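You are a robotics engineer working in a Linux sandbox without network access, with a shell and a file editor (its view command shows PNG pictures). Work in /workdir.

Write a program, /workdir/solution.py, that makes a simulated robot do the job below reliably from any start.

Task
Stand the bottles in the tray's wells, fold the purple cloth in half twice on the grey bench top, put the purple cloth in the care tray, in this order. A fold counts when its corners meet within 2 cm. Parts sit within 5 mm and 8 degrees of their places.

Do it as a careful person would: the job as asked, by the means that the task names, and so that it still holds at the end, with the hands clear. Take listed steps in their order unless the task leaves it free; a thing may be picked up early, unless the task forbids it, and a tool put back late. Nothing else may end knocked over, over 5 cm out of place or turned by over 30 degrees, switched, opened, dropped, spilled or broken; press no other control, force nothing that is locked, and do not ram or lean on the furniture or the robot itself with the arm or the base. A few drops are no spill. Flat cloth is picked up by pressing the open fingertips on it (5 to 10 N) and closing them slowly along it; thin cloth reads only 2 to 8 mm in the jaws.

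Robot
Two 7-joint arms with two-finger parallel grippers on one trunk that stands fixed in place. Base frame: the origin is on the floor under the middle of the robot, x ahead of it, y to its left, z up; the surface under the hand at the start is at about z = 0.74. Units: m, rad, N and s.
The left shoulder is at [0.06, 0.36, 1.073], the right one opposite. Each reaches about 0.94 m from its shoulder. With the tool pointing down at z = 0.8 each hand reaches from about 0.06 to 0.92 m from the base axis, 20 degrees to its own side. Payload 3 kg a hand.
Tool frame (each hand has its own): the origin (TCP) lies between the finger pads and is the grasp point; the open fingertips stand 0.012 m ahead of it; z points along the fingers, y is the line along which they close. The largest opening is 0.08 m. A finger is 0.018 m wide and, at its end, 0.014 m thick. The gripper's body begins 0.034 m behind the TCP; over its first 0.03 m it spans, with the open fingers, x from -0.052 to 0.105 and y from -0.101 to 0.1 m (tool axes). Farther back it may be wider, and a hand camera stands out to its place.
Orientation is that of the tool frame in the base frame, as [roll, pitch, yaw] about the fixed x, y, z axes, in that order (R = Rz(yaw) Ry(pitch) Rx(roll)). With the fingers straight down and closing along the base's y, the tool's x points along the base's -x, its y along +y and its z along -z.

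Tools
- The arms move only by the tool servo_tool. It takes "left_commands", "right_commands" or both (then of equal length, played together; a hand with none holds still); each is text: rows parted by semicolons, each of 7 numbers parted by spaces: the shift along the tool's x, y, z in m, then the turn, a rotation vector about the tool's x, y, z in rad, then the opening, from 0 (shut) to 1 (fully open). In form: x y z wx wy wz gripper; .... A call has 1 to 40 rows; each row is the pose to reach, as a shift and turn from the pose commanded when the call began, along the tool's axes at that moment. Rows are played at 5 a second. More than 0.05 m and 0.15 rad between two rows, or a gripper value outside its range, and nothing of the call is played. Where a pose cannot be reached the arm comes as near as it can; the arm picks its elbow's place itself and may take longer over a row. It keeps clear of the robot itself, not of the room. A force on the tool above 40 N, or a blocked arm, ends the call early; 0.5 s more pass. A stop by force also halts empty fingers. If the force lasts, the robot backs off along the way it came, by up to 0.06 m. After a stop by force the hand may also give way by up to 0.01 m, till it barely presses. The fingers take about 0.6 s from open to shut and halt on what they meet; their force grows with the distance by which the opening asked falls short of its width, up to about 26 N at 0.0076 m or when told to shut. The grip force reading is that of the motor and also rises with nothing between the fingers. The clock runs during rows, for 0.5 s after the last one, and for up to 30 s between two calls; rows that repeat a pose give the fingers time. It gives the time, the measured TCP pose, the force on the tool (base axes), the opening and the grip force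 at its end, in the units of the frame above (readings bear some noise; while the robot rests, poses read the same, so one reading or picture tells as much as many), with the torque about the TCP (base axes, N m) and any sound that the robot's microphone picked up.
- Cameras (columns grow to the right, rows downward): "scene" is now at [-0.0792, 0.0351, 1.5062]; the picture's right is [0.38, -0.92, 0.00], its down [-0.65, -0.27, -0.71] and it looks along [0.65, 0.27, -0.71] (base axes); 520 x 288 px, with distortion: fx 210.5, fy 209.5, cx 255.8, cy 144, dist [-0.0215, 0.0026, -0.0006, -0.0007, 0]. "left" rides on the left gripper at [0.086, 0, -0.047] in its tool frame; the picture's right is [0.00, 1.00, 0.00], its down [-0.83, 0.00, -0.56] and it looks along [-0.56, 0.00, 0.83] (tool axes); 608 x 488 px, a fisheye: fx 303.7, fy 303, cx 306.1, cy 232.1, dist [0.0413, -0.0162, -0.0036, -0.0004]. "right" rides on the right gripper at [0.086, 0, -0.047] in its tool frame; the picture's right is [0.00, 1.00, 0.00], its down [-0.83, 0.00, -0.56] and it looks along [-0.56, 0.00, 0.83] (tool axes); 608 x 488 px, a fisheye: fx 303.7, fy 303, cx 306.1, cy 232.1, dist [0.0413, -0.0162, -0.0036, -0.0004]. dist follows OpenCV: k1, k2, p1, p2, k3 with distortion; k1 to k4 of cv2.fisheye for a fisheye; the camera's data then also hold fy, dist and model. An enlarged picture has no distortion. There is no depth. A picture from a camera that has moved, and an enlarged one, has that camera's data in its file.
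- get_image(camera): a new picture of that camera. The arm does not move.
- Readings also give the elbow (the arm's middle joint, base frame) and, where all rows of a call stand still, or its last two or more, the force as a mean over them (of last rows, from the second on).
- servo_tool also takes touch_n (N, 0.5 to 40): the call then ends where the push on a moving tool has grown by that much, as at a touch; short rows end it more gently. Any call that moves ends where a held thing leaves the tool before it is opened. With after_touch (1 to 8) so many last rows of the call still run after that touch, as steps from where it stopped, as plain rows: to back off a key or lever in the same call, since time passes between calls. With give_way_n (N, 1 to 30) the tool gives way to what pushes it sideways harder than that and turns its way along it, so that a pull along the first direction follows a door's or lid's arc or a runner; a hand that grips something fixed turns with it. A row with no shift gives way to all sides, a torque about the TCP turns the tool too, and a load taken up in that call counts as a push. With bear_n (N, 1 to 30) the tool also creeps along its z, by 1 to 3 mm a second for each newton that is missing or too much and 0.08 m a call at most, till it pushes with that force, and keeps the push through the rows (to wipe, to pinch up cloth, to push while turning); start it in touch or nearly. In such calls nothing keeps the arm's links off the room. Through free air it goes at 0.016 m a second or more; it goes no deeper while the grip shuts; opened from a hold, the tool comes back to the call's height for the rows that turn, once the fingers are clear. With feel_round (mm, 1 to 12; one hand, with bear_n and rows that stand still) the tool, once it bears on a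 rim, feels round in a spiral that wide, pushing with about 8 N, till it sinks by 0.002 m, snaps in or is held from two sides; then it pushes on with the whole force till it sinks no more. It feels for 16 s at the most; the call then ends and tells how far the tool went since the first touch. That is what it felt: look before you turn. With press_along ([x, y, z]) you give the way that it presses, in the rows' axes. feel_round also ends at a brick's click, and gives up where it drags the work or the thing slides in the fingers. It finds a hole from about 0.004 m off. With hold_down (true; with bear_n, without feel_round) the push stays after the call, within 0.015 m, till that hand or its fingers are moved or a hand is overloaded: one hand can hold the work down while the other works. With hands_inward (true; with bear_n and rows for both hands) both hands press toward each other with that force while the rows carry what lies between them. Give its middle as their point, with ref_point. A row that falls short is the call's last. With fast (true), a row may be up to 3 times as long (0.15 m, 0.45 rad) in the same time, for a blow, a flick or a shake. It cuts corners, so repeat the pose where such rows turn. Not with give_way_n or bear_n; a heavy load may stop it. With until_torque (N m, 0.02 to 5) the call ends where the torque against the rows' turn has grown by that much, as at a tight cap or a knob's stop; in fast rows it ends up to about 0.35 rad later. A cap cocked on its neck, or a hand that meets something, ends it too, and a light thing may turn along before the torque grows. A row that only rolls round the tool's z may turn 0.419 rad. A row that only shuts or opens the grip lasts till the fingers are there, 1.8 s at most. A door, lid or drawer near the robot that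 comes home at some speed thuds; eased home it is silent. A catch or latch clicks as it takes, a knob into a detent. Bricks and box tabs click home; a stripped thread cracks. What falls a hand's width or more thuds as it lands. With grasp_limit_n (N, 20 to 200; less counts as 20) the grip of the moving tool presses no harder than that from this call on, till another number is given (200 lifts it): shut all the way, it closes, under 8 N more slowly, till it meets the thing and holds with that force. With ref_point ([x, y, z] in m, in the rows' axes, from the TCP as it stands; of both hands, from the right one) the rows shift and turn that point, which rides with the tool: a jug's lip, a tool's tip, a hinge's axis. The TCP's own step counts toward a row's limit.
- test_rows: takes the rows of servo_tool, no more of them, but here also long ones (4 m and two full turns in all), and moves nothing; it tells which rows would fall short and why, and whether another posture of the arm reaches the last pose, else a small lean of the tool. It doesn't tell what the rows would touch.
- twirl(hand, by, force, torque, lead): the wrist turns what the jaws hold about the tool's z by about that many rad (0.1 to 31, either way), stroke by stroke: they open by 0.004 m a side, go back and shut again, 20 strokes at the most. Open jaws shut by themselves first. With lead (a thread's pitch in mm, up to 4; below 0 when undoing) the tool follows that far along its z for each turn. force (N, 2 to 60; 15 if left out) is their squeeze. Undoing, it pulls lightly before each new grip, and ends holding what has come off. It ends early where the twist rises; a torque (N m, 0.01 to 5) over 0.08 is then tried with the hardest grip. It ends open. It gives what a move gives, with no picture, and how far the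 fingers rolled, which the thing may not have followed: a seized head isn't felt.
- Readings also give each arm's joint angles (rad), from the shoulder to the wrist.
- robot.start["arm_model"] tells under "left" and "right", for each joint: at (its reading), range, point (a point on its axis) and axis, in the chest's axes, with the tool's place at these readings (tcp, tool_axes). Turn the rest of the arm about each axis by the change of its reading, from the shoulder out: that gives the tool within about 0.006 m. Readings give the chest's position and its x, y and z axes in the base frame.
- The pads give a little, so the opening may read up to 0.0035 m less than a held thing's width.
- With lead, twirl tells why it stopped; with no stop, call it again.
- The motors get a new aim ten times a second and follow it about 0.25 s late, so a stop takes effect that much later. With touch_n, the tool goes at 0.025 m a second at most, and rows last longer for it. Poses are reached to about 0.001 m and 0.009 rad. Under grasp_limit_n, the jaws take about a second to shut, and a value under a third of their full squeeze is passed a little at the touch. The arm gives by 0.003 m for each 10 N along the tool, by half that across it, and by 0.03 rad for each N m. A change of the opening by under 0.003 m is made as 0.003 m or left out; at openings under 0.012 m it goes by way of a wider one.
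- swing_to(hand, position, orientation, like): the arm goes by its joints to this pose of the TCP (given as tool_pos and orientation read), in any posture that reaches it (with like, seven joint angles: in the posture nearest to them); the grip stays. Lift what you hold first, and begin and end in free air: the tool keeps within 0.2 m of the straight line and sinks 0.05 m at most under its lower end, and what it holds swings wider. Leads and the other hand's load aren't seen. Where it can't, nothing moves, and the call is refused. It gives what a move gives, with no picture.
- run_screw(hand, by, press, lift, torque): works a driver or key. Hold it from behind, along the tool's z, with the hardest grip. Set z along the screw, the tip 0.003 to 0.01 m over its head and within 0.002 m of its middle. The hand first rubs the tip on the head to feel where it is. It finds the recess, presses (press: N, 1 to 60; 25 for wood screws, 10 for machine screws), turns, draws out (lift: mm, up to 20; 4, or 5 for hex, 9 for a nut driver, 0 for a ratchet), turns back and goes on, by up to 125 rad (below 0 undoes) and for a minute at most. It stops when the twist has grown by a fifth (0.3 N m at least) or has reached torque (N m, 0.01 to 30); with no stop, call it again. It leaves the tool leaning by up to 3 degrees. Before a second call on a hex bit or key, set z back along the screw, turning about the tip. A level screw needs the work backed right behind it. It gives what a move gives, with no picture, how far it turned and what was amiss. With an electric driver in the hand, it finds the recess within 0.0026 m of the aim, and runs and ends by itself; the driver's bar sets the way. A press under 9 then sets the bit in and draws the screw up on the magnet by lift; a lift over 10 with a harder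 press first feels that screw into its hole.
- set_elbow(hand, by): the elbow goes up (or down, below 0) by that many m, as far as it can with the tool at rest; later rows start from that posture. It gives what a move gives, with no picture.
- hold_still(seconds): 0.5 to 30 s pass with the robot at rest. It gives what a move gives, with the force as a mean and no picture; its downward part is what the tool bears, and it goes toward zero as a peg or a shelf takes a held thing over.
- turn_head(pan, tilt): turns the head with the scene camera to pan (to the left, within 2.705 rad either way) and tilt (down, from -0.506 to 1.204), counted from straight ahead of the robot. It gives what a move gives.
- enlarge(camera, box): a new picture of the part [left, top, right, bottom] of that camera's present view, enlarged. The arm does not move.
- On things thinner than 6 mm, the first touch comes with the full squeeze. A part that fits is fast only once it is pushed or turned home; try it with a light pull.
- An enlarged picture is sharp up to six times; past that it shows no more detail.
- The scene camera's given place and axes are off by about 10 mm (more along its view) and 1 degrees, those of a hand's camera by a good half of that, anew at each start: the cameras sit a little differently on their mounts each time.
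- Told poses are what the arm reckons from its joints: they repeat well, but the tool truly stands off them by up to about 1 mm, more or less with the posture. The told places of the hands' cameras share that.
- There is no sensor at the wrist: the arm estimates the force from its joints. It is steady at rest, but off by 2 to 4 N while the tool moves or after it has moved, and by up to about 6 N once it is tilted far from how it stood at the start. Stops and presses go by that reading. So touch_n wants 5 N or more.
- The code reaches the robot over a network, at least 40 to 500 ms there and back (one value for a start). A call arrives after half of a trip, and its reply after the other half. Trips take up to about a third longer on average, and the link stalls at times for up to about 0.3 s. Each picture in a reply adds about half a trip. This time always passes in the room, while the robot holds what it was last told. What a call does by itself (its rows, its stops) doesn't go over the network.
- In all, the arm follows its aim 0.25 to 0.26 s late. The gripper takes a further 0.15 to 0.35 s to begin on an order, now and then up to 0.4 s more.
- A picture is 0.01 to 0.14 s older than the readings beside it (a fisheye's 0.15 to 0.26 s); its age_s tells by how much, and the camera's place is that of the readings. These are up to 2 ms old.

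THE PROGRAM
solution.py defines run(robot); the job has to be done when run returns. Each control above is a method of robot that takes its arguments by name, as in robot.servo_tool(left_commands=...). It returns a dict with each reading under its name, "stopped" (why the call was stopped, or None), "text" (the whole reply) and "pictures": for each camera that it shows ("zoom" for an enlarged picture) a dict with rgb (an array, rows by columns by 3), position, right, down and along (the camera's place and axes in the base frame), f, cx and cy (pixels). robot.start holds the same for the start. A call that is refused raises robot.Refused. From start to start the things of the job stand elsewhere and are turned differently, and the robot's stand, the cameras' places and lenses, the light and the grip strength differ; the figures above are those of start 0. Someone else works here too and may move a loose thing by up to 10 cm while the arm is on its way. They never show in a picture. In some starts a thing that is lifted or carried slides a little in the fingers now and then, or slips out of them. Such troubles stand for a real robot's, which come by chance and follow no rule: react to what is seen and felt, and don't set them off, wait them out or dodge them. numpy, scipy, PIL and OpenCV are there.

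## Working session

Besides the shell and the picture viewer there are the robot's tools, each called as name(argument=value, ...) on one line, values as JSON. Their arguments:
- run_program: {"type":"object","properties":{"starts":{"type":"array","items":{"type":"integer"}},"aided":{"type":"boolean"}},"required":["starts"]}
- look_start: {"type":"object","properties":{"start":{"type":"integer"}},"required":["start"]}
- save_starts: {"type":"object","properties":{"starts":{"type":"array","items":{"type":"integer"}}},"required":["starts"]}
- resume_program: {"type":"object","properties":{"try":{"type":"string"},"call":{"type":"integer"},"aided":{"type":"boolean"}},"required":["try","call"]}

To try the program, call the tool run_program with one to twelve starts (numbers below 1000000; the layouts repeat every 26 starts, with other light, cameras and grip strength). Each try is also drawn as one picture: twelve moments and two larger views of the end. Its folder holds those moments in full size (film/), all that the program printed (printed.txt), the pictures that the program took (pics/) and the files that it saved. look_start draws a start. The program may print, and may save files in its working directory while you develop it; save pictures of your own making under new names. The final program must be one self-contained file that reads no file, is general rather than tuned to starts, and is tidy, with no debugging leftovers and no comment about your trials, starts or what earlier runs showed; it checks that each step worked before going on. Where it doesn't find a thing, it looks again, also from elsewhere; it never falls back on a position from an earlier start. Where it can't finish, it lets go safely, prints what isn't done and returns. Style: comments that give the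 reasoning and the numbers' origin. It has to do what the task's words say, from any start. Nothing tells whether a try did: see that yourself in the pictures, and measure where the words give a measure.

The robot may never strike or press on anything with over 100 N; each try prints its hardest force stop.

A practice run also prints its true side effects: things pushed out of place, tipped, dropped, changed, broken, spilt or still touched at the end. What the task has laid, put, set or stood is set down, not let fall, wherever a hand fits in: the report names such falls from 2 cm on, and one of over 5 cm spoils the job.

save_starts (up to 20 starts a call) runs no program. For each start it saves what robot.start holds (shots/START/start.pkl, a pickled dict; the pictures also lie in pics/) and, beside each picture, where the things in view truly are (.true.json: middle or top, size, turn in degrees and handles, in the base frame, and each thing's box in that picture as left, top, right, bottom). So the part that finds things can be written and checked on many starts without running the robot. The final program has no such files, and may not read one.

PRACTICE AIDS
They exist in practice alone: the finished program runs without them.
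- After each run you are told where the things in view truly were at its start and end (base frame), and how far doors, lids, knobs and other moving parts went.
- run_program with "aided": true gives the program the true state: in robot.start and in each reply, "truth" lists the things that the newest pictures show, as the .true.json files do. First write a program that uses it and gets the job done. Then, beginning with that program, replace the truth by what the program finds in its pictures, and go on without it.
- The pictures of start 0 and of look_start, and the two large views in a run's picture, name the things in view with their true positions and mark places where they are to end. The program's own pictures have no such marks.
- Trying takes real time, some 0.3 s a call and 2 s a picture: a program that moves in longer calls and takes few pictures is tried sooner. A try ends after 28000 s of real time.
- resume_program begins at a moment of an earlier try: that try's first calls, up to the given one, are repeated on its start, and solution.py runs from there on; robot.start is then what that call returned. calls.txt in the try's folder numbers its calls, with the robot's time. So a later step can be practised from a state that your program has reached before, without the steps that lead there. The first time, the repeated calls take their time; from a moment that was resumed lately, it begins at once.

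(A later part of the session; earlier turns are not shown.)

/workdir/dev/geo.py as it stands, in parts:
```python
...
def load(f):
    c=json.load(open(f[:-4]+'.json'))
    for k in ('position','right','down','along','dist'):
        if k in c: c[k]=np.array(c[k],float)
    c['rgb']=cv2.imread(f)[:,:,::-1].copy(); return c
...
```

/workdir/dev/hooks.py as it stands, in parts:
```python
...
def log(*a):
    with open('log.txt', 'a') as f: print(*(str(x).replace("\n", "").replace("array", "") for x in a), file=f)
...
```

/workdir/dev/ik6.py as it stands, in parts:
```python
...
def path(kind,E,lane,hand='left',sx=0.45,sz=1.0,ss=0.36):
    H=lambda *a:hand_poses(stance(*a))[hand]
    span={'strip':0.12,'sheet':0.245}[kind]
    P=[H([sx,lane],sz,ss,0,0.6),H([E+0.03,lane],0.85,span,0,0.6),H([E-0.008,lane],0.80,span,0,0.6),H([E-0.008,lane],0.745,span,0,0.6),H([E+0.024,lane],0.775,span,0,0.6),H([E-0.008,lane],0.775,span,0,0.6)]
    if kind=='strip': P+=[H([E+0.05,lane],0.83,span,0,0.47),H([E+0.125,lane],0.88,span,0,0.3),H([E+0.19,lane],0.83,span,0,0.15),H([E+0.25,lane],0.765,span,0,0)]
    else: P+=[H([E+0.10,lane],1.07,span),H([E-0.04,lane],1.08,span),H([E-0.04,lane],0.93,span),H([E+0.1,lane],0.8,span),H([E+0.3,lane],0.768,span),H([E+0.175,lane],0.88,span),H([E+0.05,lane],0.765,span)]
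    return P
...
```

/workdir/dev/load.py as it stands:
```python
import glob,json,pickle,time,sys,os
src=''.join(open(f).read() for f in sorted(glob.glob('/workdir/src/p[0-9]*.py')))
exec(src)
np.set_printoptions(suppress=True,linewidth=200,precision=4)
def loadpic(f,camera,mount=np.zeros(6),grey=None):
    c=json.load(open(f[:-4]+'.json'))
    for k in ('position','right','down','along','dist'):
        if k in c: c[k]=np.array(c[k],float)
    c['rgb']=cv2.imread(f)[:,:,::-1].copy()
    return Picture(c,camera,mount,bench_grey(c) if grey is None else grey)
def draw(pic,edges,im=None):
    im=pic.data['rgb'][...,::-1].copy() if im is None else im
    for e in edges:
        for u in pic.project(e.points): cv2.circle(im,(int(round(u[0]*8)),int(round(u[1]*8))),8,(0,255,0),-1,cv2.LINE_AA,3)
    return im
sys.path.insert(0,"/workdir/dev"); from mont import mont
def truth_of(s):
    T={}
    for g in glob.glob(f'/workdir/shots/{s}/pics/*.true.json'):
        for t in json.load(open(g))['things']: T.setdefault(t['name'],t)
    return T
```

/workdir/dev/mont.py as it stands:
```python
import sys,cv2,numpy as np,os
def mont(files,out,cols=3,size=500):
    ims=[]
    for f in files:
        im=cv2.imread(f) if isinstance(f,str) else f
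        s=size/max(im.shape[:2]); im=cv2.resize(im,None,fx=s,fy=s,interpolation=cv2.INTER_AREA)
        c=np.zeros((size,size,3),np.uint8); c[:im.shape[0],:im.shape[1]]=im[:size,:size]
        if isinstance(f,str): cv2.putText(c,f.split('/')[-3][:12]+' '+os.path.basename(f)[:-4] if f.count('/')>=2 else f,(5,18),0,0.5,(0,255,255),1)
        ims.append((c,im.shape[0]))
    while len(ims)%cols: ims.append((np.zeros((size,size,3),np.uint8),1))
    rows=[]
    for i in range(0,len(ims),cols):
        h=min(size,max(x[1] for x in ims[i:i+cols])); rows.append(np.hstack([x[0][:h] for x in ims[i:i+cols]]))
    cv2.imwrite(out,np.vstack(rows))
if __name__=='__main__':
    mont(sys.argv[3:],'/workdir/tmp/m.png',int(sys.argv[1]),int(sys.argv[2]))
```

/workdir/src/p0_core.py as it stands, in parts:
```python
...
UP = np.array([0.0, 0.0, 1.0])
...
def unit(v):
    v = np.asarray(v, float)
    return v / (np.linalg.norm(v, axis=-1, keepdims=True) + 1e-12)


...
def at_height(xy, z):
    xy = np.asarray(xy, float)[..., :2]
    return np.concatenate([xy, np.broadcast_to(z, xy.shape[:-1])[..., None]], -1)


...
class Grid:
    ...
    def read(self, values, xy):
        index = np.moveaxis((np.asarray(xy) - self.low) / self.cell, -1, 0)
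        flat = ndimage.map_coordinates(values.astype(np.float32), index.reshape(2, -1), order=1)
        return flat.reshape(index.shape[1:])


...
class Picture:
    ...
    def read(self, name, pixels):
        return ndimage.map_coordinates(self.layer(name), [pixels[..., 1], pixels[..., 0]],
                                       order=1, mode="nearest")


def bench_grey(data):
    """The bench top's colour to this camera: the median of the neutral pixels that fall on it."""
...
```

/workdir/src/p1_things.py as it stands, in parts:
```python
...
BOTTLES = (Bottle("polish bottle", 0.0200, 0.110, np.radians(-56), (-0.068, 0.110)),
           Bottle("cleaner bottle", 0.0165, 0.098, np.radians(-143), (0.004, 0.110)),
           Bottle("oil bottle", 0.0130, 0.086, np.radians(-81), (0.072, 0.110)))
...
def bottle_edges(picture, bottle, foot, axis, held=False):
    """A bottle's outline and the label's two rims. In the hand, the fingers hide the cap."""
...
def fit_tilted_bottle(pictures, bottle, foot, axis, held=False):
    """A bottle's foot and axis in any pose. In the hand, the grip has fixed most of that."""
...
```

```bash
cd /workdir && grep -n -i "setback\|see_corner\|lay_over\|fold_strip" runs/058_start29/log.txt | head -60
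```

```text
308:see_corner (left, [0.378 0.117], [-1.  1.]) -> [0.376 0.122]
312:see_corner (right, [ 0.371 -0.173], [-1. -1.]) -> [ 0.377 -0.169]
316:see_corner (left, [0.376 0.122], [-1.  1.]) -> [0.376 0.125]
320:see_corner (right, [ 0.377 -0.169], [-1. -1.]) -> [ 0.377 -0.169]
324:see_corner (left, [0.376 0.125], [-1.  1.]) -> [0.374 0.125]
328:see_corner (right, [ 0.377 -0.169], [-1. -1.]) -> [ 0.375 -0.168]
385:see_corner (left, [0.626 0.042], [1. 1.]) -> [0.614 0.044]
389:see_corner (right, [ 0.63  -0.101], [ 1. -1.]) -> [ 0.621 -0.098]
393:see_corner (left, [0.614 0.044], [1. 1.]) -> [0.615 0.046]
397:see_corner (right, [ 0.621 -0.098], [ 1. -1.]) -> [ 0.619 -0.1  ]
401:see_corner (left, [0.615 0.046], [1. 1.]) -> [0.619 0.045]
403:SETBACK the corner to fold onto can't be seen #234
558:see_corner (left, [0.378 0.117], [-1.  1.]) -> [0.376 0.122]
562:see_corner (right, [ 0.375 -0.173], [-1. -1.]) -> [ 0.377 -0.172]
566:see_corner (left, [0.376 0.122], [-1.  1.]) -> [0.376 0.124]
570:see_corner (right, [ 0.377 -0.172], [-1. -1.]) -> [ 0.377 -0.172]
574:see_corner (left, [0.376 0.124], [-1.  1.]) -> [0.372 0.123]
578:see_corner (right, [ 0.377 -0.172], [-1. -1.]) -> [ 0.376 -0.172]
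635:see_corner (left, [0.625 0.047], [1. 1.]) -> [0.611 0.05 ]
639:see_corner (right, [ 0.631 -0.099], [ 1. -1.]) -> [ 0.623 -0.094]
643:see_corner (left, [0.611 0.05 ], [1. 1.]) -> [0.612 0.052]
647:see_corner (right, [ 0.623 -0.094], [ 1. -1.]) -> [ 0.619 -0.096]
651:see_corner (left, [0.612 0.052], [1. 1.]) -> [0.617 0.052]
653:SETBACK the corner to fold onto can't be seen #369
812:see_corner (left, [0.374 0.117], [-1.  1.]) -> [0.373 0.11 ]
816:see_corner (right, [ 0.375 -0.173], [-1. -1.]) -> [ 0.38  -0.177]
820:see_corner (left, [0.373 0.11 ], [-1.  1.]) -> [0.375 0.11 ]
824:see_corner (right, [ 0.38  -0.177], [-1. -1.]) -> [ 0.379 -0.178]
828:see_corner (left, [0.375 0.11 ], [-1.  1.]) -> [0.372 0.111]
832:see_corner (right, [ 0.379 -0.178], [-1. -1.]) -> [ 0.374 -0.178]
836:see_corner (left, [0.372 0.111], [-1.  1.]) -> [0.37 0.11]
840:see_corner (right, [ 0.374 -0.178], [-1. -1.]) -> [ 0.374 -0.178]
844:see_corner (left, [0.37 0.11], [-1.  1.]) -> [0.372 0.111]
848:see_corner (right, [ 0.374 -0.178], [-1. -1.]) -> [ 0.374 -0.177]
852:see_corner (left, [0.372 0.111], [-1.  1.]) -> [0.369 0.11 ]
856:see_corner (right, [ 0.374 -0.177], [-1. -1.]) -> [ 0.37  -0.177]
913:see_corner (left, [0.629 0.038], [1. 1.]) -> [0.617 0.031]
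917:see_corner (right, [ 0.629 -0.106], [ 1. -1.]) -> [ 0.617 -0.111]
921:see_corner (left, [0.617 0.031], [1. 1.]) -> [0.615 0.03 ]
925:see_corner (right, [ 0.617 -0.111], [ 1. -1.]) -> [ 0.621 -0.111]
929:see_corner (left, [0.615 0.03 ], [1. 1.]) -> [0.614 0.033]
931:SETBACK the corner to fold onto can't be seen #518
1099:see_corner (left, [0.373 0.117], [-1.  1.]) -> [0.375 0.114]
1103:see_corner (right, [ 0.374 -0.173], [-1. -1.]) -> [ 0.38  -0.176]
1107:see_corner (left, [0.375 0.114], [-1.  1.]) -> [0.375 0.115]
1111:see_corner (right, [ 0.38  -0.176], [-1. -1.]) -> [ 0.38  -0.176]
1115:see_corner (left, [0.375 0.115], [-1.  1.]) -> [0.371 0.116]
1119:see_corner (right, [ 0.38  -0.176], [-1. -1.]) -> [ 0.378 -0.174]
1176:see_corner (left, [0.626 0.043], [1. 1.]) -> [0.614 0.042]
1180:see_corner (right, [ 0.631 -0.101], [ 1. -1.]) -> [ 0.624 -0.098]
1184:see_corner (left, [0.614 0.042], [1. 1.]) -> [0.616 0.043]
1188:see_corner (right, [ 0.624 -0.098], [ 1. -1.]) -> [ 0.621 -0.096]
1192:see_corner (left, [0.616 0.043], [1. 1.]) -> [0.62  0.044]
1194:SETBACK the corner to fold onto can't be seen #666
1385:see_corner (left, [0.371 0.117], [-1.  1.]) -> [0.379 0.116]
1389:see_corner (right, [ 0.373 -0.173], [-1. -1.]) -> [ 0.377 -0.175]
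1393:see_corner (left, [0.379 0.116], [-1.  1.]) -> [0.378 0.117]
1397:see_corner (right, [ 0.377 -0.175], [-1. -1.]) -> [ 0.375 -0.173]
1401:see_corner (left, [0.378 0.117], [-1.  1.]) -> [0.377 0.118]
1405:see_corner (right, [ 0.375 -0.173], [-1. -1.]) -> [ 0.371 -0.173]
```

```bash
cd /workdir && sed -n 380,410p runs/058_start29/log.txt | cut -c1-220; cat dev/t7.py | head -40; ls runs/058_start29/pics | head -5; ls runs/058_start29/pics | wc -l
```

```text
  #223 enlarge right
take_corners ([[ 0.333  0.044] [ 0.335 -0.103]]) -> [0.017 0.015]
  #224 t=428.6 l p=[0.4735, 0.0259, 0.8834] F=[-1.0, 2.0, -1.9] w=0.0023 q=[-0.5, 0.5, 1.1, 2.4, -1.3, 0.4, 0.1]   
  #224 t=428.6 r p=[0.4765, -0.097, 0.8832] F=[1.9, 2.7, 0.3] w=0.0023 q=[-0.8, 0.5, 1.2, 2.5, -1.4, 0.4, -0.0]   
  #225 enlarge left
see_corner (left, [0.626 0.042], [1. 1.]) -> [0.614 0.044]
  #226 enlarge right
  #227 get_image scene
MID [[472,45,143],[615,38,3],[619,46,1],[472,42,144]] gaps 200 9 205 3 204 201
see_corner (right, [ 0.63  -0.101], [ 1. -1.]) -> [ 0.621 -0.098]
  #228 t=432.1 l p=[0.5804, 0.0281, 0.7852] F=[-0.6, 3.9, -1.8] w=0.0023 q=[-0.4, 1.0, 0.9, 2.0, -1.1, 0.6, -0.3]   
  #228 t=432.1 r p=[0.5895, -0.0942, 0.7851] F=[2.0, 3.1, -0.9] w=0.0023 q=[-0.6, 1.0, 1.0, 2.0, -1.1, 0.7, -0.6]   
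  #229 enlarge left
see_corner (left, [0.614 0.044], [1. 1.]) -> [0.615 0.046]
  #230 enlarge right
  #231 get_image scene
MID [[579,47,44],[615,38,3],[619,46,1],[579,45,46]] gaps 55 9 60 3 59 57
see_corner (right, [ 0.621 -0.098], [ 1. -1.]) -> [ 0.619 -0.1  ]
  #232 t=434.3 l p=[0.5963, 0.0283, 0.7643] F=[-2.2, 1.8, -1.9] w=0.0023 q=[-0.4, 1.1, 0.9, 1.9, -1.1, 0.7, -0.4]   
  #232 t=434.3 r p=[0.6021, -0.094, 0.7643] F=[1.5, 3.0, -2.1] w=0.0023 q=[-0.5, 1.1, 1.0, 1.9, -1.1, 0.7, -0.6]   
  #233 enlarge left
see_corner (left, [0.615 0.046], [1. 1.]) -> [0.619 0.045]
  #234 enlarge right
SETBACK the corner to fold onto can't be seen #234
  #235 t=436.4 l p=[0.6049, 0.033, 0.7844] F=[-1.9, 2.1, -0.8] w=0.0023 q=[-0.4, 1.1, 0.9, 1.9, -1.0, 0.7, -0.4]   
  #235 t=436.4 r p=[0.6113, -0.0893, 0.7843] F=[2.0, 1.7, -1.4] w=0.0023 q=[-0.5, 1.1, 1.0, 1.9, -1.1, 0.7, -0.6]   
  #236 t=438.0 l p=[0.605, 0.033, 0.7843] F=[-1.8, 2.1, -0.8] w=0.0437 q=[-0.4, 1.1, 0.9, 1.9, -1.0, 0.7, -0.4]   
  #236 t=438.0 r p=[0.6113, -0.0891, 0.7842] F=[2.7, 4.3, -0.4] w=0.0437 q=[-0.5, 1.1, 1.0, 1.9, -1.1, 0.7, -0.6]   
  #237 t=439.6 l p=[0.605, 0.0832, 0.9195] F=[-0.4, 2.1, -2.5] w=0.0437 q=[-0.7, 0.9, 1.2, 2.0, -0.8, 0.9, -0.6]   
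  #237 t=439.6 r p=[0.6104, -0.1388, 0.9199] F=[2.6, 1.9, -2.2] w=0.0437 q=[-0.8, 0.9, 1.3, 2.0, -0.8, 0.9, -0.8]   
  #238 t=443.8 l p=[0.52, -0.0282, 1.0323] F=[1.2, 3.9, -2.1] w=0.0437 q=[-0.2, 0.6, 1.1, 1.7, -0.3, 1.4, 0.9]   
exec(open('/workdir/dev/load.py').read())
import re
def cases(run):
    """(picture, tray before, log line) of every check_tray in a run"""
    L=open(run+'/log.txt').read().splitlines(); zs=sorted(glob.glob(run+'/pics/*_zoom.png')); k=-1; out=[]
    m=[l for l in L if l.startswith('fit_mounts')][-1]
    nums=lambda t:np.array(re.findall(r'-?\d+\.\d*',t),float)
    tray=nums(m.split('->')[1])[:3]; mount=nums(m.split('left:')[1])[:6]
    grey=bench_grey(loadpic(sorted(glob.glob(run+'/pics/*_left.png'))[1],'left').data)
    for i,l in enumerate(L):
        if 'enlarge' in l and l.startswith('  #'):
            k+=1
            if i+1<len(L) and L[i+1].startswith('fit_tray'): out.append((loadpic(zs[k],'left',mount,grey),tray,L[i+1]))
    return out
if __name__=='__main__':
    ims=[]
    for run,idx in (('055_start47',(0,6,7,8)),('055_start28',(1,4)),('055_start34',(1,2))):
        C=cases('/workdir/runs/'+run)
        for i in idx:
            p,t,l=C[i]; im=np.clip(p.data['rgb'][...,::-1]*(220/p.grey.mean()),0,255).astype(np.uint8)
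            im=draw(p,tray_edges(t,p),im); ims.append(cv2.resize(im,(640,int(640*im.shape[0]/im.shape[1])))); print(l,p.size)
    H=max(i.shape[0] for i in ims); ims=[np.pad(i,((0,H-i.shape[0]),(0,0),(0,0))) for i in ims]
    cv2.imwrite('/workdir/tmp/m.png',np.vstack([np.hstack(ims[i:i+2]) for i in range(0,8,2)]))
000_left.json
000_left.png
000_right.json
000_right.png
000_scene.json
788
```

```bash
cd /workdir && python3 - <<'E'
import glob,re
run='runs/058_start29'
L=open(run+'/log.txt').read().splitlines(); zs=sorted(glob.glob(run+'/pics/*_zoom.png')); k=-1
sel=[]
for l in L:
    if 'enlarge' in l and l.startswith('  #'):
        k+=1
        n=int(l.split()[0][1:])
        if n in (225,226,229,230,233,234): sel.append(zs[k])
print(' '.join(sel))
open('tmp/sel.txt','w').write(' '.join(sel))
E
python3 dev/mont.py 2 420 $(cat tmp/sel.txt)
```

```text
runs/058_start29/pics/1155_zoom.png runs/058_start29/pics/1156_zoom.png runs/058_start29/pics/1158_zoom.png runs/058_start29/pics/1159_zoom.png runs/058_start29/pics/1162_zoom.png runs/058_start29/pics/1163_zoom.png
```

View /workdir/tmp/m.png

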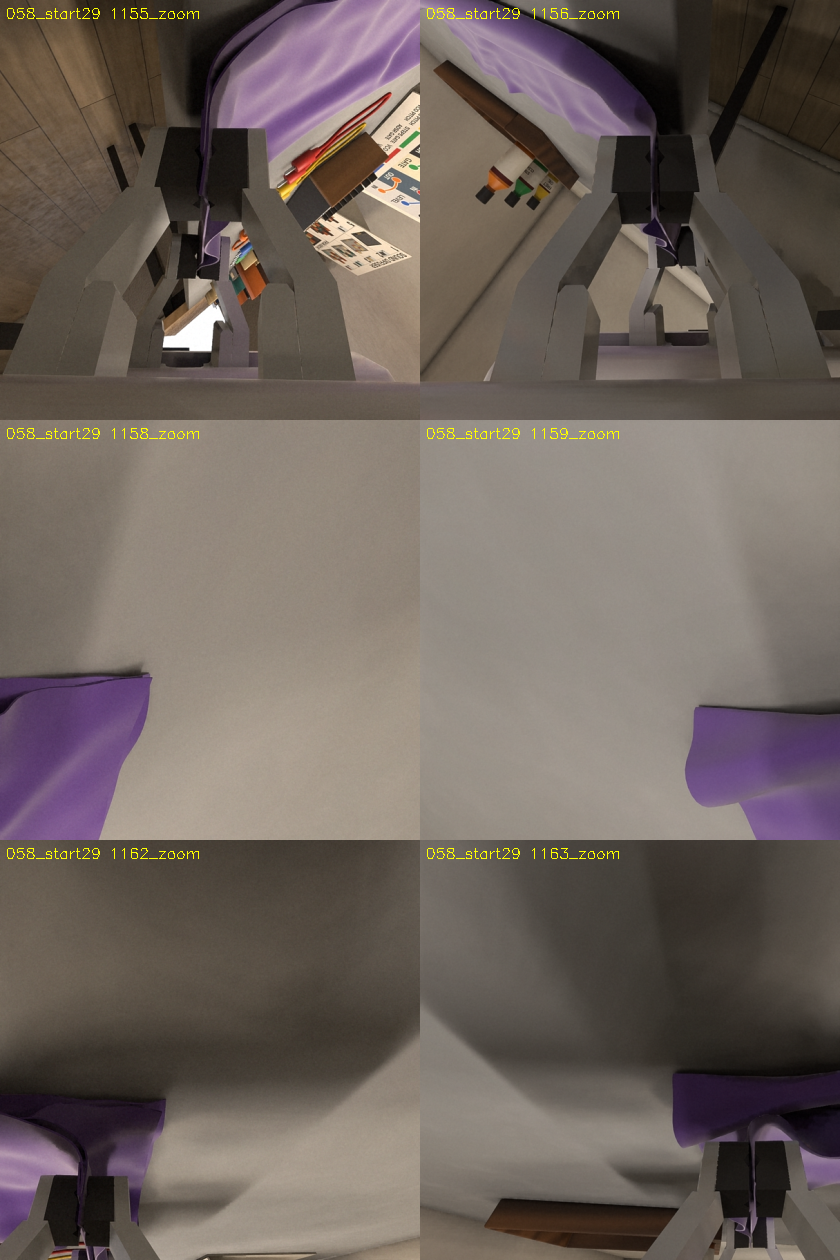

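```bash
cd /workdir && ls runs/058_start29/pics/116[4-9]_zoom.png runs/058_start29/pics/117[0-2]_zoom.png 2>/dev/null; python3 dev/mont.py 2 450 runs/058_start29/pics/116[4-9]_zoom.png
```

```text
runs/058_start29/pics/1166_zoom.png
runs/058_start29/pics/1167_zoom.png
```

View /workdir/tmp/m.png

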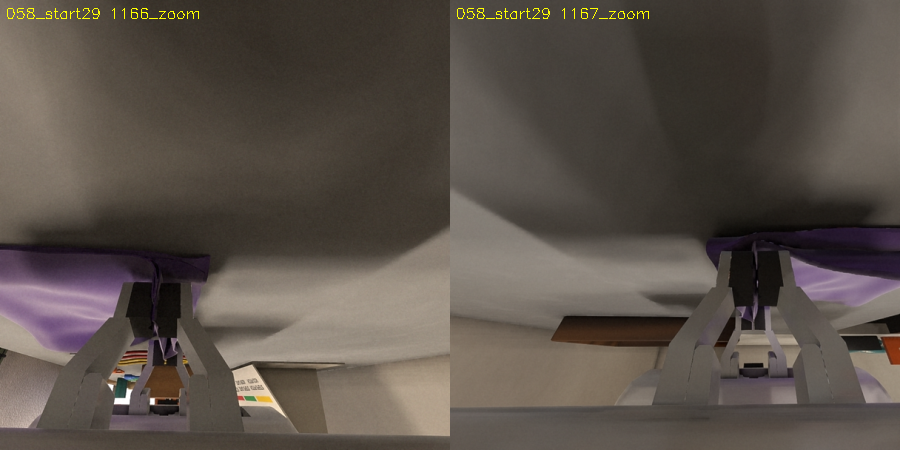

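```bash
cd /workdir && grep -n "SETBACK" runs/058_start28/log.txt; n=$(grep -n "SETBACK" runs/058_start28/log.txt | head -1 | cut -d: -f1); sed -n $((n-32)),$((n+12))p runs/058_start28/log.txt | cut -c1-210
```

```text
111:SETBACK stopped in row 2 (left hand): the force on the tool passed its limit at 47 N (the readings are from after the stop); the commanded pose is now the measured one #71
  #54 t=88.3 l p=[0.3792, 0.3595, 1.1297] F=[1.2, 1.1, 1.2] w=0.0442 q=[-0.0, -1.1, -0.0, 2.9, 0.1, 0.9, -0.3]   
  #54 t=88.3 r p=[0.3782, -0.1603, 1.1291] F=[0.0, -1.1, -0.5] w=0.08 q=[0.2, -0.9, 0.4, 2.8, 0.2, 0.8, 0.2]   
  #55 get_image left
  #56 get_image right
  #57 t=90.3 l p=[0.3789, 0.3599, 1.1296] F=[1.1, -0.2, 0.7] w=0.0442 q=[-0.0, -0.8, 0.0, 2.6, 0.0, 1.3, -0.2]   
  #57 t=90.3 r p=[0.3782, -0.1607, 1.1296] F=[-0.3, -0.9, 1.6] w=0.08 q=[0.2, -0.6, 0.3, 2.5, 0.2, 1.3, 0.2]   
  #58 get_image left
  #59 get_image right
spot_tray () -> [0.58  0.424 0.942]
stands_in_well ([0.577 0.419 4.064], pol) -> True
stands_in_well ([0.577 0.419 4.064], cle) -> False
spot_bottle (cle) -> ([0.472 0.164 0.74 ], [0. 0. 1.])
stands_in_well ([0.577 0.419 4.064], oil) -> False
spot_bottle (oil) -> ([ 0.516 -0.056  0.74 ], [0. 0. 1.])
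plan_carry (left, cle, [0.472 0.164 0.74 ], [0.663 0.35 ], 0.7450) -> ([ 0.472  0.164  0.831 -0.044  0.     0.   ], [0.663 0.35  0.836 0.183 0.    0.   ])
  #60 t=96.6 r p=[0.3994, -0.5801, 1.0996] F=[0.6, -0.8, 0.4] w=0.08 q=[-0.2, -0.5, -0.4, 2.5, -0.2, 1.2, -0.4]   
  #61 t=99.6 l p=[0.4712, 0.1638, 0.9007] F=[1.4, 0.5, 0.9] w=0.0442 q=[0.0, 0.0, 0.4, 2.5, -0.0, 0.6, 0.4]   
  #62 enlarge left
fit_bottle (cle, [0.472 0.164]) -> ([0.47  0.164], 0.7500)
  #63 t=101.3 l p=[0.4688, 0.1642, 0.8304] F=[1.8, 0.3, 0.1] w=0.0442 q=[0.1, 0.2, 0.3, 2.5, -0.2, 0.4, 0.6]   
  #64 t=102.7 l p=[0.4689, 0.1643, 0.8304] F=[1.9, 0.3, 0.1] w=0.0192 q=[0.1, 0.2, 0.3, 2.5, -0.2, 0.4, 0.6]   
CARRY left cleaner bottle [15, 15, 15, 15, 15, 25, 45, 45, 45, 45, 45, 45, 45, 45, 45]
  #65 t=106.5 l p=[0.6619, 0.3503, 0.8753] F=[-0.5, 0.5, -1.0] w=0.0187 q=[-0.2, 0.4, 0.2, 2.0, -0.1, 0.7, 0.3]   
  #66 enlarge left
fit_tray ([0.577 0.419 4.064]) -> ([0.578 0.418 4.065], 0.5000)
  #67 enlarge left
fit_tilted_bottle (cle, [0.662 0.35  0.784], [0. 0. 1.]) -> ([0.655 0.342 0.787], [-0.005  0.037  0.999], 0.4423)
held_bottle (left, cle) -> [0.655 0.342 0.787]
  #68 t=108.1 l p=[0.672, 0.3581, 0.8711] F=[1.8, 2.3, 13.5] w=0.0186 q=[-0.2, 0.5, 0.2, 2.0, -0.1, 0.7, 0.3]   
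  #69 t=109.2 l p=[0.6723, 0.3587, 0.8709] F=[3.9, 6.0, 26.7] w=0.0187 q=[-0.2, 0.5, 0.2, 2.0, -0.1, 0.7, 0.3]   
  #70 t=110.4 l p=[0.672, 0.3589, 0.8694] F=[5.9, 10.8, 37.1] w=0.0189 q=[-0.2, 0.5, 0.2, 2.0, -0.1, 0.7, 0.3]   
  #71 t=111.3 l p=[0.6734, 0.3591, 0.8672] F=[1.7, 0.6, -0.5] w=0.0187 q=[-0.2, 0.5, 0.2, 2.0, -0.1, 0.7, 0.3]  stopped in row 2 (left hand): the force on the tool passed its limit at 47 N (the readings 
SETBACK stopped in row 2 (left hand): the force on the tool passed its limit at 47 N (the readings are from after the stop); the commanded pose is now the measured one #71
  #72 t=113.0 l p=[0.6734, 0.3584, 0.85] F=[0.4, -1.8, -0.1] w=0.0187 q=[-0.2, 0.5, 0.2, 2.0, -0.2, 0.6, 0.3] {'touch_n': 6.0} stopped in row 5 (left hand): the force on the tool changed by as much as was asked
  #73 t=114.4 l p=[0.6728, 0.3594, 0.8498] F=[0.1, -0.9, 0.5] w=0.0437 q=[-0.2, 0.5, 0.2, 2.0, -0.2, 0.6, 0.3]   
  #74 t=116.0 l p=[0.6724, 0.3596, 0.9197] F=[0.2, 0.5, 0.4] w=0.0437 q=[-0.2, 0.4, 0.2, 2.0, -0.1, 0.8, 0.3]   
  #75 t=117.3 l p=[0.6724, 0.3595, 0.9196] F=[0.1, 0.5, 0.3] w=0.0437 q=[-0.2, 0.4, 0.2, 2.0, -0.1, 0.8, 0.3]   
  #75 t=117.3 r p=[0.3996, -0.5802, 1.0994] F=[0.7, -0.9, 0.1] w=0.0439 q=[-0.2, -0.5, -0.4, 2.5, -0.2, 1.2, -0.4]   
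  #76 t=118.3 l p=[0.6724, 0.3595, 0.9196] F=[0.2, 0.5, 0.4] w=0.0437 q=[-0.2, 0.4, 0.2, 2.0, -0.1, 0.8, 0.3]   
  #76 t=118.3 r p=[0.3996, -0.5802, 1.0994] F=[0.8, -1.0, -0.1] w=0.0439 q=[-0.2, -0.5, -0.4, 2.5, -0.2, 1.2, -0.4]   
  #77 t=122.0 l p=[0.3789, 0.3611, 1.1286] F=[0.6, 0.2, 0.4] w=0.0437 q=[-0.1, -1.1, 0.0, 2.9, 0.2, 0.9, -0.3]   
  #77 t=122.0 r p=[0.3789, -0.1602, 1.1282] F=[-0.1, -1.6, 1.4] w=0.0439 q=[0.2, -0.9, 0.3, 2.8, 0.2, 0.8, 0.2]   
  #78 get_image left
  #79 get_image right
  #80 t=124.0 l p=[0.3791, 0.361, 1.1292] F=[1.3, 0.0, 1.4] w=0.0437 q=[-0.1, -0.8, 0.1, 2.6, 0.1, 1.3, -0.3]   
```

```bash
cd /workdir && grep -h "^fit_tilted_bottle" runs/05[58]*/log.txt | grep -i "held\|True" | sed 's/.*(\[[^]]*\], //' | cut -c1-170 | awk 'NR<=6'; python3 - <<'E'
import glob,re,numpy as np
rows=[]
for f in sorted(glob.glob('runs/05[0-9]*/log.txt')):
    L=open(f).read().splitlines()
    for i,l in enumerate(L):
        if l.startswith('held_bottle') and L[i-1].startswith('fit_tilted'):
            a,b=L[i-1].split('->')
            na=np.array(re.findall(r'-?\d+\.\d*(?:e-?\d+)?',a),float); nb=np.array(re.findall(r'-?\d+\.\d*(?:e-?\d+)?',b),float)
            foot=na[-6:-3]; rows.append((f.split('/')[1],l.split(',')[1].split(')')[0][:10],*(1000*(nb[:3]-foot)),nb[-1]))
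for r in sorted(rows,key=lambda r:r[-1])[:25]: print(r[0],r[1],np.round(r[2:],2))
A=np.array([r[2:] for r in rows]); print(len(A),A.mean(0),A.std(0),A.min(0),A.max(0))
E
```

```text
058_start28  cle [-7.   -8.    3.    0.44]
058_start38  oil [ 1.   -1.    0.    0.79]
058_start30  oil [ 2.   1.  -2.   0.8]
058_start47  cle [ 13.    -7.   -10.     0.87]
058_start38  pol [ 0.   -1.    3.    0.88]
058_start47  oil [-1.    0.    2.    0.88]
058_start38  cle [ 0.  -1.   2.   0.9]
058_start34  pol [-1.   -1.    2.    0.92]
058_start34  oil [-1.   -1.    4.    0.92]
058_start36  pol [-1.    0.    1.    0.92]
058_start37  pol [0.   1.   4.   0.92]
058_start34  cle [0.   0.   2.   0.94]
058_start47  pol [0.   1.   4.   0.94]
058_start28  pol [-1.    0.    2.    0.96]
058_start28  pol [-2.   -1.    5.    0.96]
058_start29  pol [0.   0.   3.   0.96]
058_start30  pol [0.   0.   3.   0.96]
058_start31  pol [0.   0.   2.   0.96]
058_start33  pol [0.   0.   3.   0.96]
058_start37  cle [0.   1.   4.   0.96]
058_start40  pol [0.   1.   1.   0.96]
058_start40  cle [ 0.   -1.    3.    0.96]
058_start36  oil [-2.   -1.    4.    0.98]
058_start29  cle [0.   0.   2.   0.98]
058_start30  cle [0.   0.   3.   0.98]
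32 [-0.21875   -0.59375    2.21875    0.9277125] [2.79211361 1.90163375 2.57068054 0.10107774] [ -7.      -8.     -10.       0.4423] [13.  1.  5.  1.]
```

```bash
cd /workdir && grep -n -B8 -A14 "0.87[0-9]*)$" runs/058_start47/log.txt | grep -A22 -B8 "fit_tilted" | cut -c1-200 | head -60; cat dev/load.py; cat dev/hooks.py
```

```text
import glob,json,pickle,time,sys,os
src=''.join(open(f).read() for f in sorted(glob.glob('/workdir/src/p[0-9]*.py')))
exec(src)
np.set_printoptions(suppress=True,linewidth=200,precision=4)
def loadpic(f,camera,mount=np.zeros(6),grey=None):
    c=json.load(open(f[:-4]+'.json'))
    for k in ('position','right','down','along','dist'):
        if k in c: c[k]=np.array(c[k],float)
    c['rgb']=cv2.imread(f)[:,:,::-1].copy()
    return Picture(c,camera,mount,bench_grey(c) if grey is None else grey)
def draw(pic,edges,im=None):
    im=pic.data['rgb'][...,::-1].copy() if im is None else im
    for e in edges:
        for u in pic.project(e.points): cv2.circle(im,(int(round(u[0]*8)),int(round(u[1]*8))),8,(0,255,0),-1,cv2.LINE_AA,3)
    return im
sys.path.insert(0,"/workdir/dev"); from mont import mont
def truth_of(s):
    T={}
    for g in glob.glob(f'/workdir/shots/{s}/pics/*.true.json'):
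        for t in json.load(open(g))['things']: T.setdefault(t['name'],t)
    return T

# ---- development hooks
import functools, pickle, time
np.set_printoptions(suppress=True, linewidth=200, precision=3)
TRUTH = {}
def log(*a):
    with open('log.txt', 'a') as f: print(*(str(x).replace("\n", "").replace("array", "") for x in a), file=f)
class Spy:
    def __init__(s, r):
        s.r = r; s.start = r.start; s.Refused = r.Refused; s.n = 0; s.see(r.start)
    def see(s, o):
        for t in o.get('truth') or []: TRUTH[t['name']] = t
    def __getattr__(s, name):
        def call(**kw):
            o = getattr(s.r, name)(**kw); s.n += 1; s.see(o)
            if name == 'servo_tool':
                for h in HANDS:
                    if h + '_commands' in kw:
                        log(f"  #{s.n} t={o['clock']:.1f} {h[0]} p={o[h+'_tool_pos']} F={o[h+'_force']} w={o[h+'_width']} q={np.round(o[h+'_joint angles'],1).tolist()}", {k: v for k, v in kw.items() if 'commands' not in k} or '', (o['stopped'] or '')[:90], [f'{k}: {v}' for k, v in o.items() if 'sound' in k or 'heard' in k] or '')
                for l in o['text'].splitlines():
                    if 'out of reach' in l: log('SHORT', f'#{s.n}', l[:230], np.round(o[l.split()[0] + '_joint angles'], 2) if l.split()[0] in HANDS else '')
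            elif name in ('swing_to', 'set_elbow'): log(f"  #{s.n} {name} t={o['clock']:.1f}", kw['hand'], o[kw['hand'] + '_joint angles'])
            elif name in ('get_image', 'enlarge'): log(f"  #{s.n} {name} {kw['camera']}")
            return o
        return call
def _short(v):
    if isinstance(v, Bottle): return v.name[:3]
    if isinstance(v, np.ndarray): return str(v) if v.size < 14 else f'array{v.shape}'
    if isinstance(v, (tuple, list)): return '(' + ', '.join(_short(x) for x in v[:6]) + ')'
    if isinstance(v, dict): return '{' + ', '.join(f'{_short(k)}: {_short(x)}' for k, x in v.items()) + '}'
    if isinstance(v, (float, np.floating)): return '%.4f' % v
    if isinstance(v, (str, int, bool, type(None), np.bool_)): return str(v)
    return type(v).__name__
def watch(*names):
    for n in names:
        if n not in globals(): continue
        def mk(f, n=n):
            @functools.wraps(f)
            def g(*a, **k):
                o = f(*a, **k); log(n, _short([x for x in a if not isinstance(x, (Picture, Rig, Bench, list))]), '->', _short(o)); return o
            return g
        globals()[n] = mk(globals()[n])
watch('spot_tray', 'fit_tray', 'fit_mounts', 'fit_bottle', 'fit_held_bottle', 'plan_carry', 'relay_place')
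```

```bash
cd /workdir && grep -n "held_bottle (left, cle" runs/058_start47/log.txt; n=$(grep -n "held_bottle (left, cle" runs/058_start47/log.txt | head -1| cut -d: -f1); sed -n $((n-9)),$((n+12))p runs/058_start47/log.txt | cut -c1-200
cat > dev/t9.py <<'E'
exec(open('/workdir/dev/load.py').read())
import re
nums=lambda t:np.array(re.findall(r'-?\d+\.\d*(?:e-?\d+)?',t),float)
def held_cases(run):
    L=open(run+'/log.txt').read().splitlines(); zs=sorted(glob.glob(run+'/pics/*_zoom.png'),key=lambda f:int(os.path.basename(f).split('_')[0])); k=-1; out=[]
    m=[l for l in L if l.startswith('fit_mounts')][-1]
    mount=nums(m.split('left:')[1])[:6]
    grey=bench_grey(loadpic(sorted(glob.glob(run+'/pics/*_left.png'))[1],'left').data)
    for i,l in enumerate(L):
        if 'enlarge' in l and l.startswith('  #'):
            k+=1
            if i+2<len(L) and L[i+2].startswith('held_bottle'):
                b=[b for b in BOTTLES if b.name[:3] in L[i+2][:26]][0]
                out.append((loadpic(zs[k],'left',mount,grey),b,nums(L[i+1].split('->')[0])[:3],L[i+1]))
    return out
if __name__=='__main__':
    ims=[]
    for run in ('058_start28','058_start47'):
        for p,b,foot,l in held_cases('/workdir/runs/'+run):
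            f,a,s=fit_tilted_bottle([p],b,foot,UP,held=True); print(run,b.name,1000*(f-foot),a,s)
            if b.name[0]=='c':
                im=np.clip(p.data['rgb'][...,::-1]*(200/p.grey.mean()),0,255).astype(np.uint8)
                ims.append(cv2.resize(draw(p,bottle_edges(p,b,f,a,True),im),(500,500)))
    cv2.imwrite('/workdir/tmp/m.png',np.hstack(ims))
E
python3 dev/t9.py
```

```text
136:held_bottle (left, cle) -> [0.767 0.351 0.775]
fit_bottle (cle, [ 0.68  -0.096]) -> ([ 0.68  -0.096], 0.7727)
  #78 t=135.4 l p=[0.6791, -0.0958, 0.8305] F=[0.2, -0.2, 1.0] w=0.0437 q=[0.4, 1.1, 0.4, 1.1, -0.4, 1.1, 0.8]   
  #79 t=136.8 l p=[0.6792, -0.0958, 0.8305] F=[0.2, -0.1, 0.9] w=0.0195 q=[0.4, 1.1, 0.4, 1.1, -0.4, 1.1, 0.8]   
CARRY left cleaner bottle [15, 15, 15, 15, 15, 15, 15, 15, 15, 15, 15, 15, 15, 15, 15, 15, 15, 15, 25, 45, 45, 45, 45, 45, 45, 45, 45]
  #80 t=143.0 l p=[0.7544, 0.3583, 0.8761] F=[0.2, 0.7, 1.2] w=0.0187 q=[-0.3, 0.7, 0.4, 1.6, -0.3, 0.9, 0.2]   
  #81 enlarge left
fit_tray ([0.677 0.436 3.957]) -> ([0.676 0.436 3.955], 0.9706)
  #82 enlarge left
fit_tilted_bottle (cle, [0.754 0.358 0.785], [0. 0. 1.]) -> ([0.767 0.351 0.775], [-0.114  0.081  0.99 ], 0.8654)
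held_bottle (left, cle) -> [0.767 0.351 0.775]
  #83 t=144.4 l p=[0.7409, 0.3647, 0.8762] F=[0.2, -0.6, 0.9] w=0.0187 q=[-0.3, 0.7, 0.4, 1.7, -0.3, 0.9, 0.2]   
  #84 t=145.4 l p=[0.7405, 0.366, 0.8769] F=[0.5, -0.3, 0.6] w=0.0187 q=[-0.3, 0.7, 0.4, 1.7, -0.3, 0.9, 0.2]   
  #85 t=146.4 l p=[0.7406, 0.3645, 0.8766] F=[0.2, 0.2, 0.1] w=0.0187 q=[-0.3, 0.7, 0.4, 1.7, -0.3, 0.9, 0.2]   
  #86 t=147.3 l p=[0.7406, 0.3645, 0.8765] F=[0.2, 0.2, 0.0] w=0.0187 q=[-0.3, 0.7, 0.4, 1.7, -0.3, 0.9, 0.2]   
  #87 t=149.4 l p=[0.741, 0.3641, 0.851] F=[1.7, -0.9, 1.4] w=0.0187 q=[-0.3, 0.7, 0.4, 1.7, -0.4, 0.8, 0.2] {'touch_n': 6.0} stopped in row 5 (left hand): the force on the tool changed by as much as 
  #88 t=150.9 l p=[0.741, 0.3649, 0.8512] F=[-0.3, -0.6, 1.8] w=0.0437 q=[-0.3, 0.7, 0.4, 1.7, -0.4, 0.8, 0.2]   
  #89 t=152.5 l p=[0.7412, 0.3647, 0.921] F=[-0.3, -0.2, 1.2] w=0.0437 q=[-0.4, 0.6, 0.4, 1.6, -0.3, 1.0, 0.2]   
set_in_well (cle, [ 0.754  0.358  0.836 -0.003  0.     0.   ]) -> True
  #90 t=156.2 l p=[0.3798, 0.3608, 1.1303] F=[1.4, -1.4, -0.3] w=0.0437 q=[-0.3, -1.1, 0.2, 2.9, 0.4, 1.0, -0.5]   
  #90 t=156.2 r p=[0.3774, -0.1601, 1.1292] F=[-2.5, 0.7, -0.3] w=0.0437 q=[-0.1, -1.0, 0.7, 2.7, 0.6, 0.9, -0.1]   
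  #91 get_image left
  #92 get_image right
058_start28 polish bottle [-0.8371  0.0931  1.6147] [-0.0121 -0.0092  0.9999] 0.9615384615384616
058_start28 cleaner bottle [-12.0792 -10.1098   9.1833] [0.1397 0.1005 0.9851] 0.5365853658536586
058_start28 polish bottle [-2.1454 -1.3742  4.2385] [-0.008  -0.0014  1.    ] 0.9615384615384616
058_start28 oil bottle [-0.911  -0.8501  2.8245] [-0.034  -0.0131  0.9993] 1.0
058_start47 polish bottle [-0.0579  0.5339  4.0117] [-0.0181  0.0014  0.9998] 0.9423076923076923
058_start47 cleaner bottle [ 12.3767  -7.0054 -10.1179] [-0.1144  0.081   0.9901] 0.8653846153846154
058_start47 oil bottle [-1.0543 -0.4564  2.1068] [-0.0277  0.0032  0.9996] 0.8846153846153846
```

View /workdir/tmp/m.png

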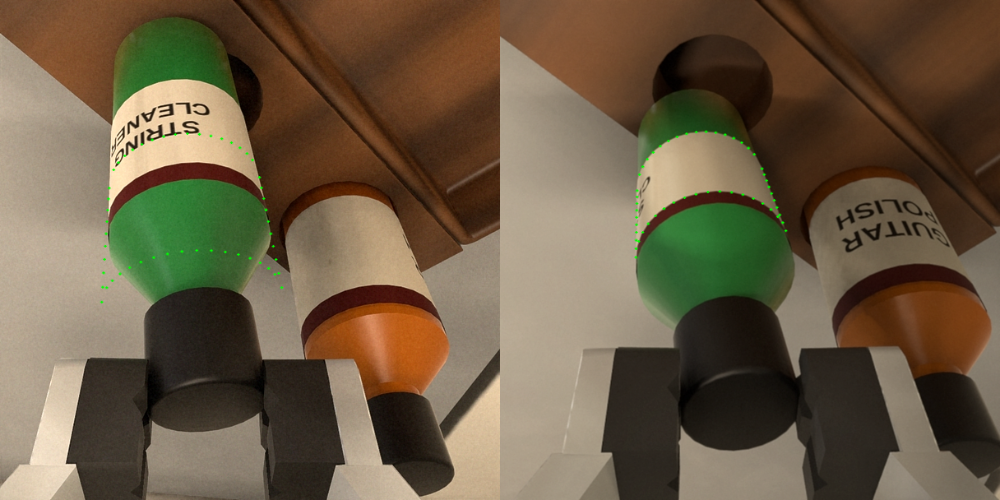

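```bash
cd /workdir && cat > dev/t10.py <<'E'
exec(open('/workdir/dev/t9.py').read().split("if __name__")[0])
ims=[]
for run in ('058_start28','058_start47','058_start38','058_start30'):
    for p,b,foot,l in held_cases('/workdir/runs/'+run):
        grip=foot+b.grip_height*UP
        toward=unit(at_height((p.position-grip)[:2],0)); res=[]
        t=time.process_time()
        for slid,swing in product((0.0,0.009),(0.0,0.14,-0.14)):
            axis=unit(UP+swing*toward)
            f,a,s=fit_tilted_bottle([p],b,grip-(b.grip_height+slid)*axis,axis,held=True); res.append((s,f,a))
        print(run,b.name[:3],'%.1fs'%(time.process_time()-t),' | '.join('%.2f %s'%(s,np.round(1000*(f-foot)).astype(int)) for s,f,a in res))
        s,f,a=max(res,key=lambda r:r[0])
        if b.name[0]=='c' and run[-2:] in('28','47'):
            print(a)
            im=np.clip(p.data['rgb'][...,::-1]*(200/p.grey.mean()),0,255).astype(np.uint8)
            ims.append(cv2.resize(draw(p,bottle_edges(p,b,f,a,True),im),(500,500)))
cv2.imwrite('/workdir/tmp/m.png',np.hstack(ims))
E
python3 dev/t10.py; for f in runs/05*/log.txt; do grep -H -A14 "SETBACK.*bottle slipped\|SETBACK.*left the tool\|SETBACK.*held" $f | grep "SETBACK" | cut -c1-200; done
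```

```text
058_start28 pol 0.3s 0.96 [-1  0  2] | 0.94 [-1  0  2] | 0.96 [-1  0  2] | 0.96 [-1  0  2] | 0.96 [-1  0  2] | 0.52 [ -5   1 -28]
058_start28 cle 0.4s 0.54 [-12 -10   9] | 0.78 [-8 -9 20] | 0.47 [-12 -11   2] | 0.63 [ 4 -6  0] | 0.46 [15  1 -3] | 0.96 [-12 -13 -10]
[0.0833 0.1176 0.9896]
058_start28 pol 0.3s 0.96 [-2 -1  4] | 0.73 [-2 -1  4] | 0.96 [-2 -1  4] | 0.96 [-2 -1  4] | 0.96 [-2 -1  4] | 0.54 [ -7   0 -25]
058_start28 oil 0.2s 1.00 [-1 -1  3] | 1.00 [-1 -1  3] | 1.00 [-1 -1  3] | 1.00 [-1 -1  3] | 1.00 [-1 -1  3] | 0.62 [  0  -1 -28]
058_start47 pol 0.3s 0.94 [0 1 4] | 0.60 [14  0 12] | 0.94 [0 1 4] | 0.67 [14 -1 -5] | 0.94 [0 1 4] | 0.58 [ -6   2 -27]
058_start47 cle 0.3s 0.87 [ 12  -7 -10] | 0.87 [ 12  -7 -10] | 0.88 [ 12  -7 -10] | 0.87 [ 12  -7 -10] | 0.88 [ 12  -7 -10] | 0.38 [-16  -5 -21]
[-0.1157  0.082   0.9899]
058_start47 oil 0.2s 0.88 [-1  0  2] | 0.88 [-1  0  2] | 0.88 [-1 -1  2] | 0.88 [-1  0  2] | 0.88 [-1  0  2] | 0.58 [ -1  -1 -28]
058_start38 pol 0.3s 0.88 [-1 -1  3] | 0.58 [14 -3  3] | 0.56 [-17  -2  -6] | 0.88 [-1 -1  3] | 0.63 [ 8  1 10] | 0.65 [ -7  -3 -20]
058_start38 cle 0.3s 0.90 [-1 -1  2] | 0.71 [17 -5  4] | 0.90 [-1 -1  2] | 0.90 [-1 -1  3] | 0.90 [-1 -1  3] | 0.60 [-14  -4 -15]
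058_start38 oil 0.3s 0.79 [0 0 1] | 0.79 [ 0 -1  1] | 0.79 [0 0 1] | 0.79 [0 0 1] | 0.79 [0 0 2] | 0.62 [  0   0 -28]
058_start30 pol 0.3s 0.96 [0 0 3] | 0.96 [0 0 3] | 0.42 [-20   0  -4] | 0.96 [0 0 3] | 0.96 [0 0 3] | 0.67 [ -5  -2 -27]
058_start30 cle 0.2s 0.98 [0 0 3] | 0.98 [0 0 3] | 0.98 [0 0 3] | 0.98 [0 0 3] | 0.98 [0 0 3] | 0.58 [ -9  -3 -20]
058_start30 oil 0.3s 0.80 [ 2  1 -1] | 0.80 [ 3  1 -1] | 0.78 [ 2  1 -1] | 0.80 [ 3  1 -2] | 0.80 [ 3  1 -2] | 0.25 [-14 -25  -1]
runs/053_start3/log.txt:SETBACK stopped in row 11 (left hand): the held thing left the tool; the commanded pose is now the measured one #86
runs/055_start47/log.txt:SETBACK stopped in row 25 (left hand): the held thing left the tool; the commanded pose is now the measured one #104
runs/055_start47/log.txt:SETBACK stopped in row 5 (left hand): the held thing left the tool; the commanded pose is now the measured one #223
runs/055_start47/log.txt:SETBACK stopped in row 19 (left hand): the held thing left the tool; the commanded pose is now the measured one #301
```

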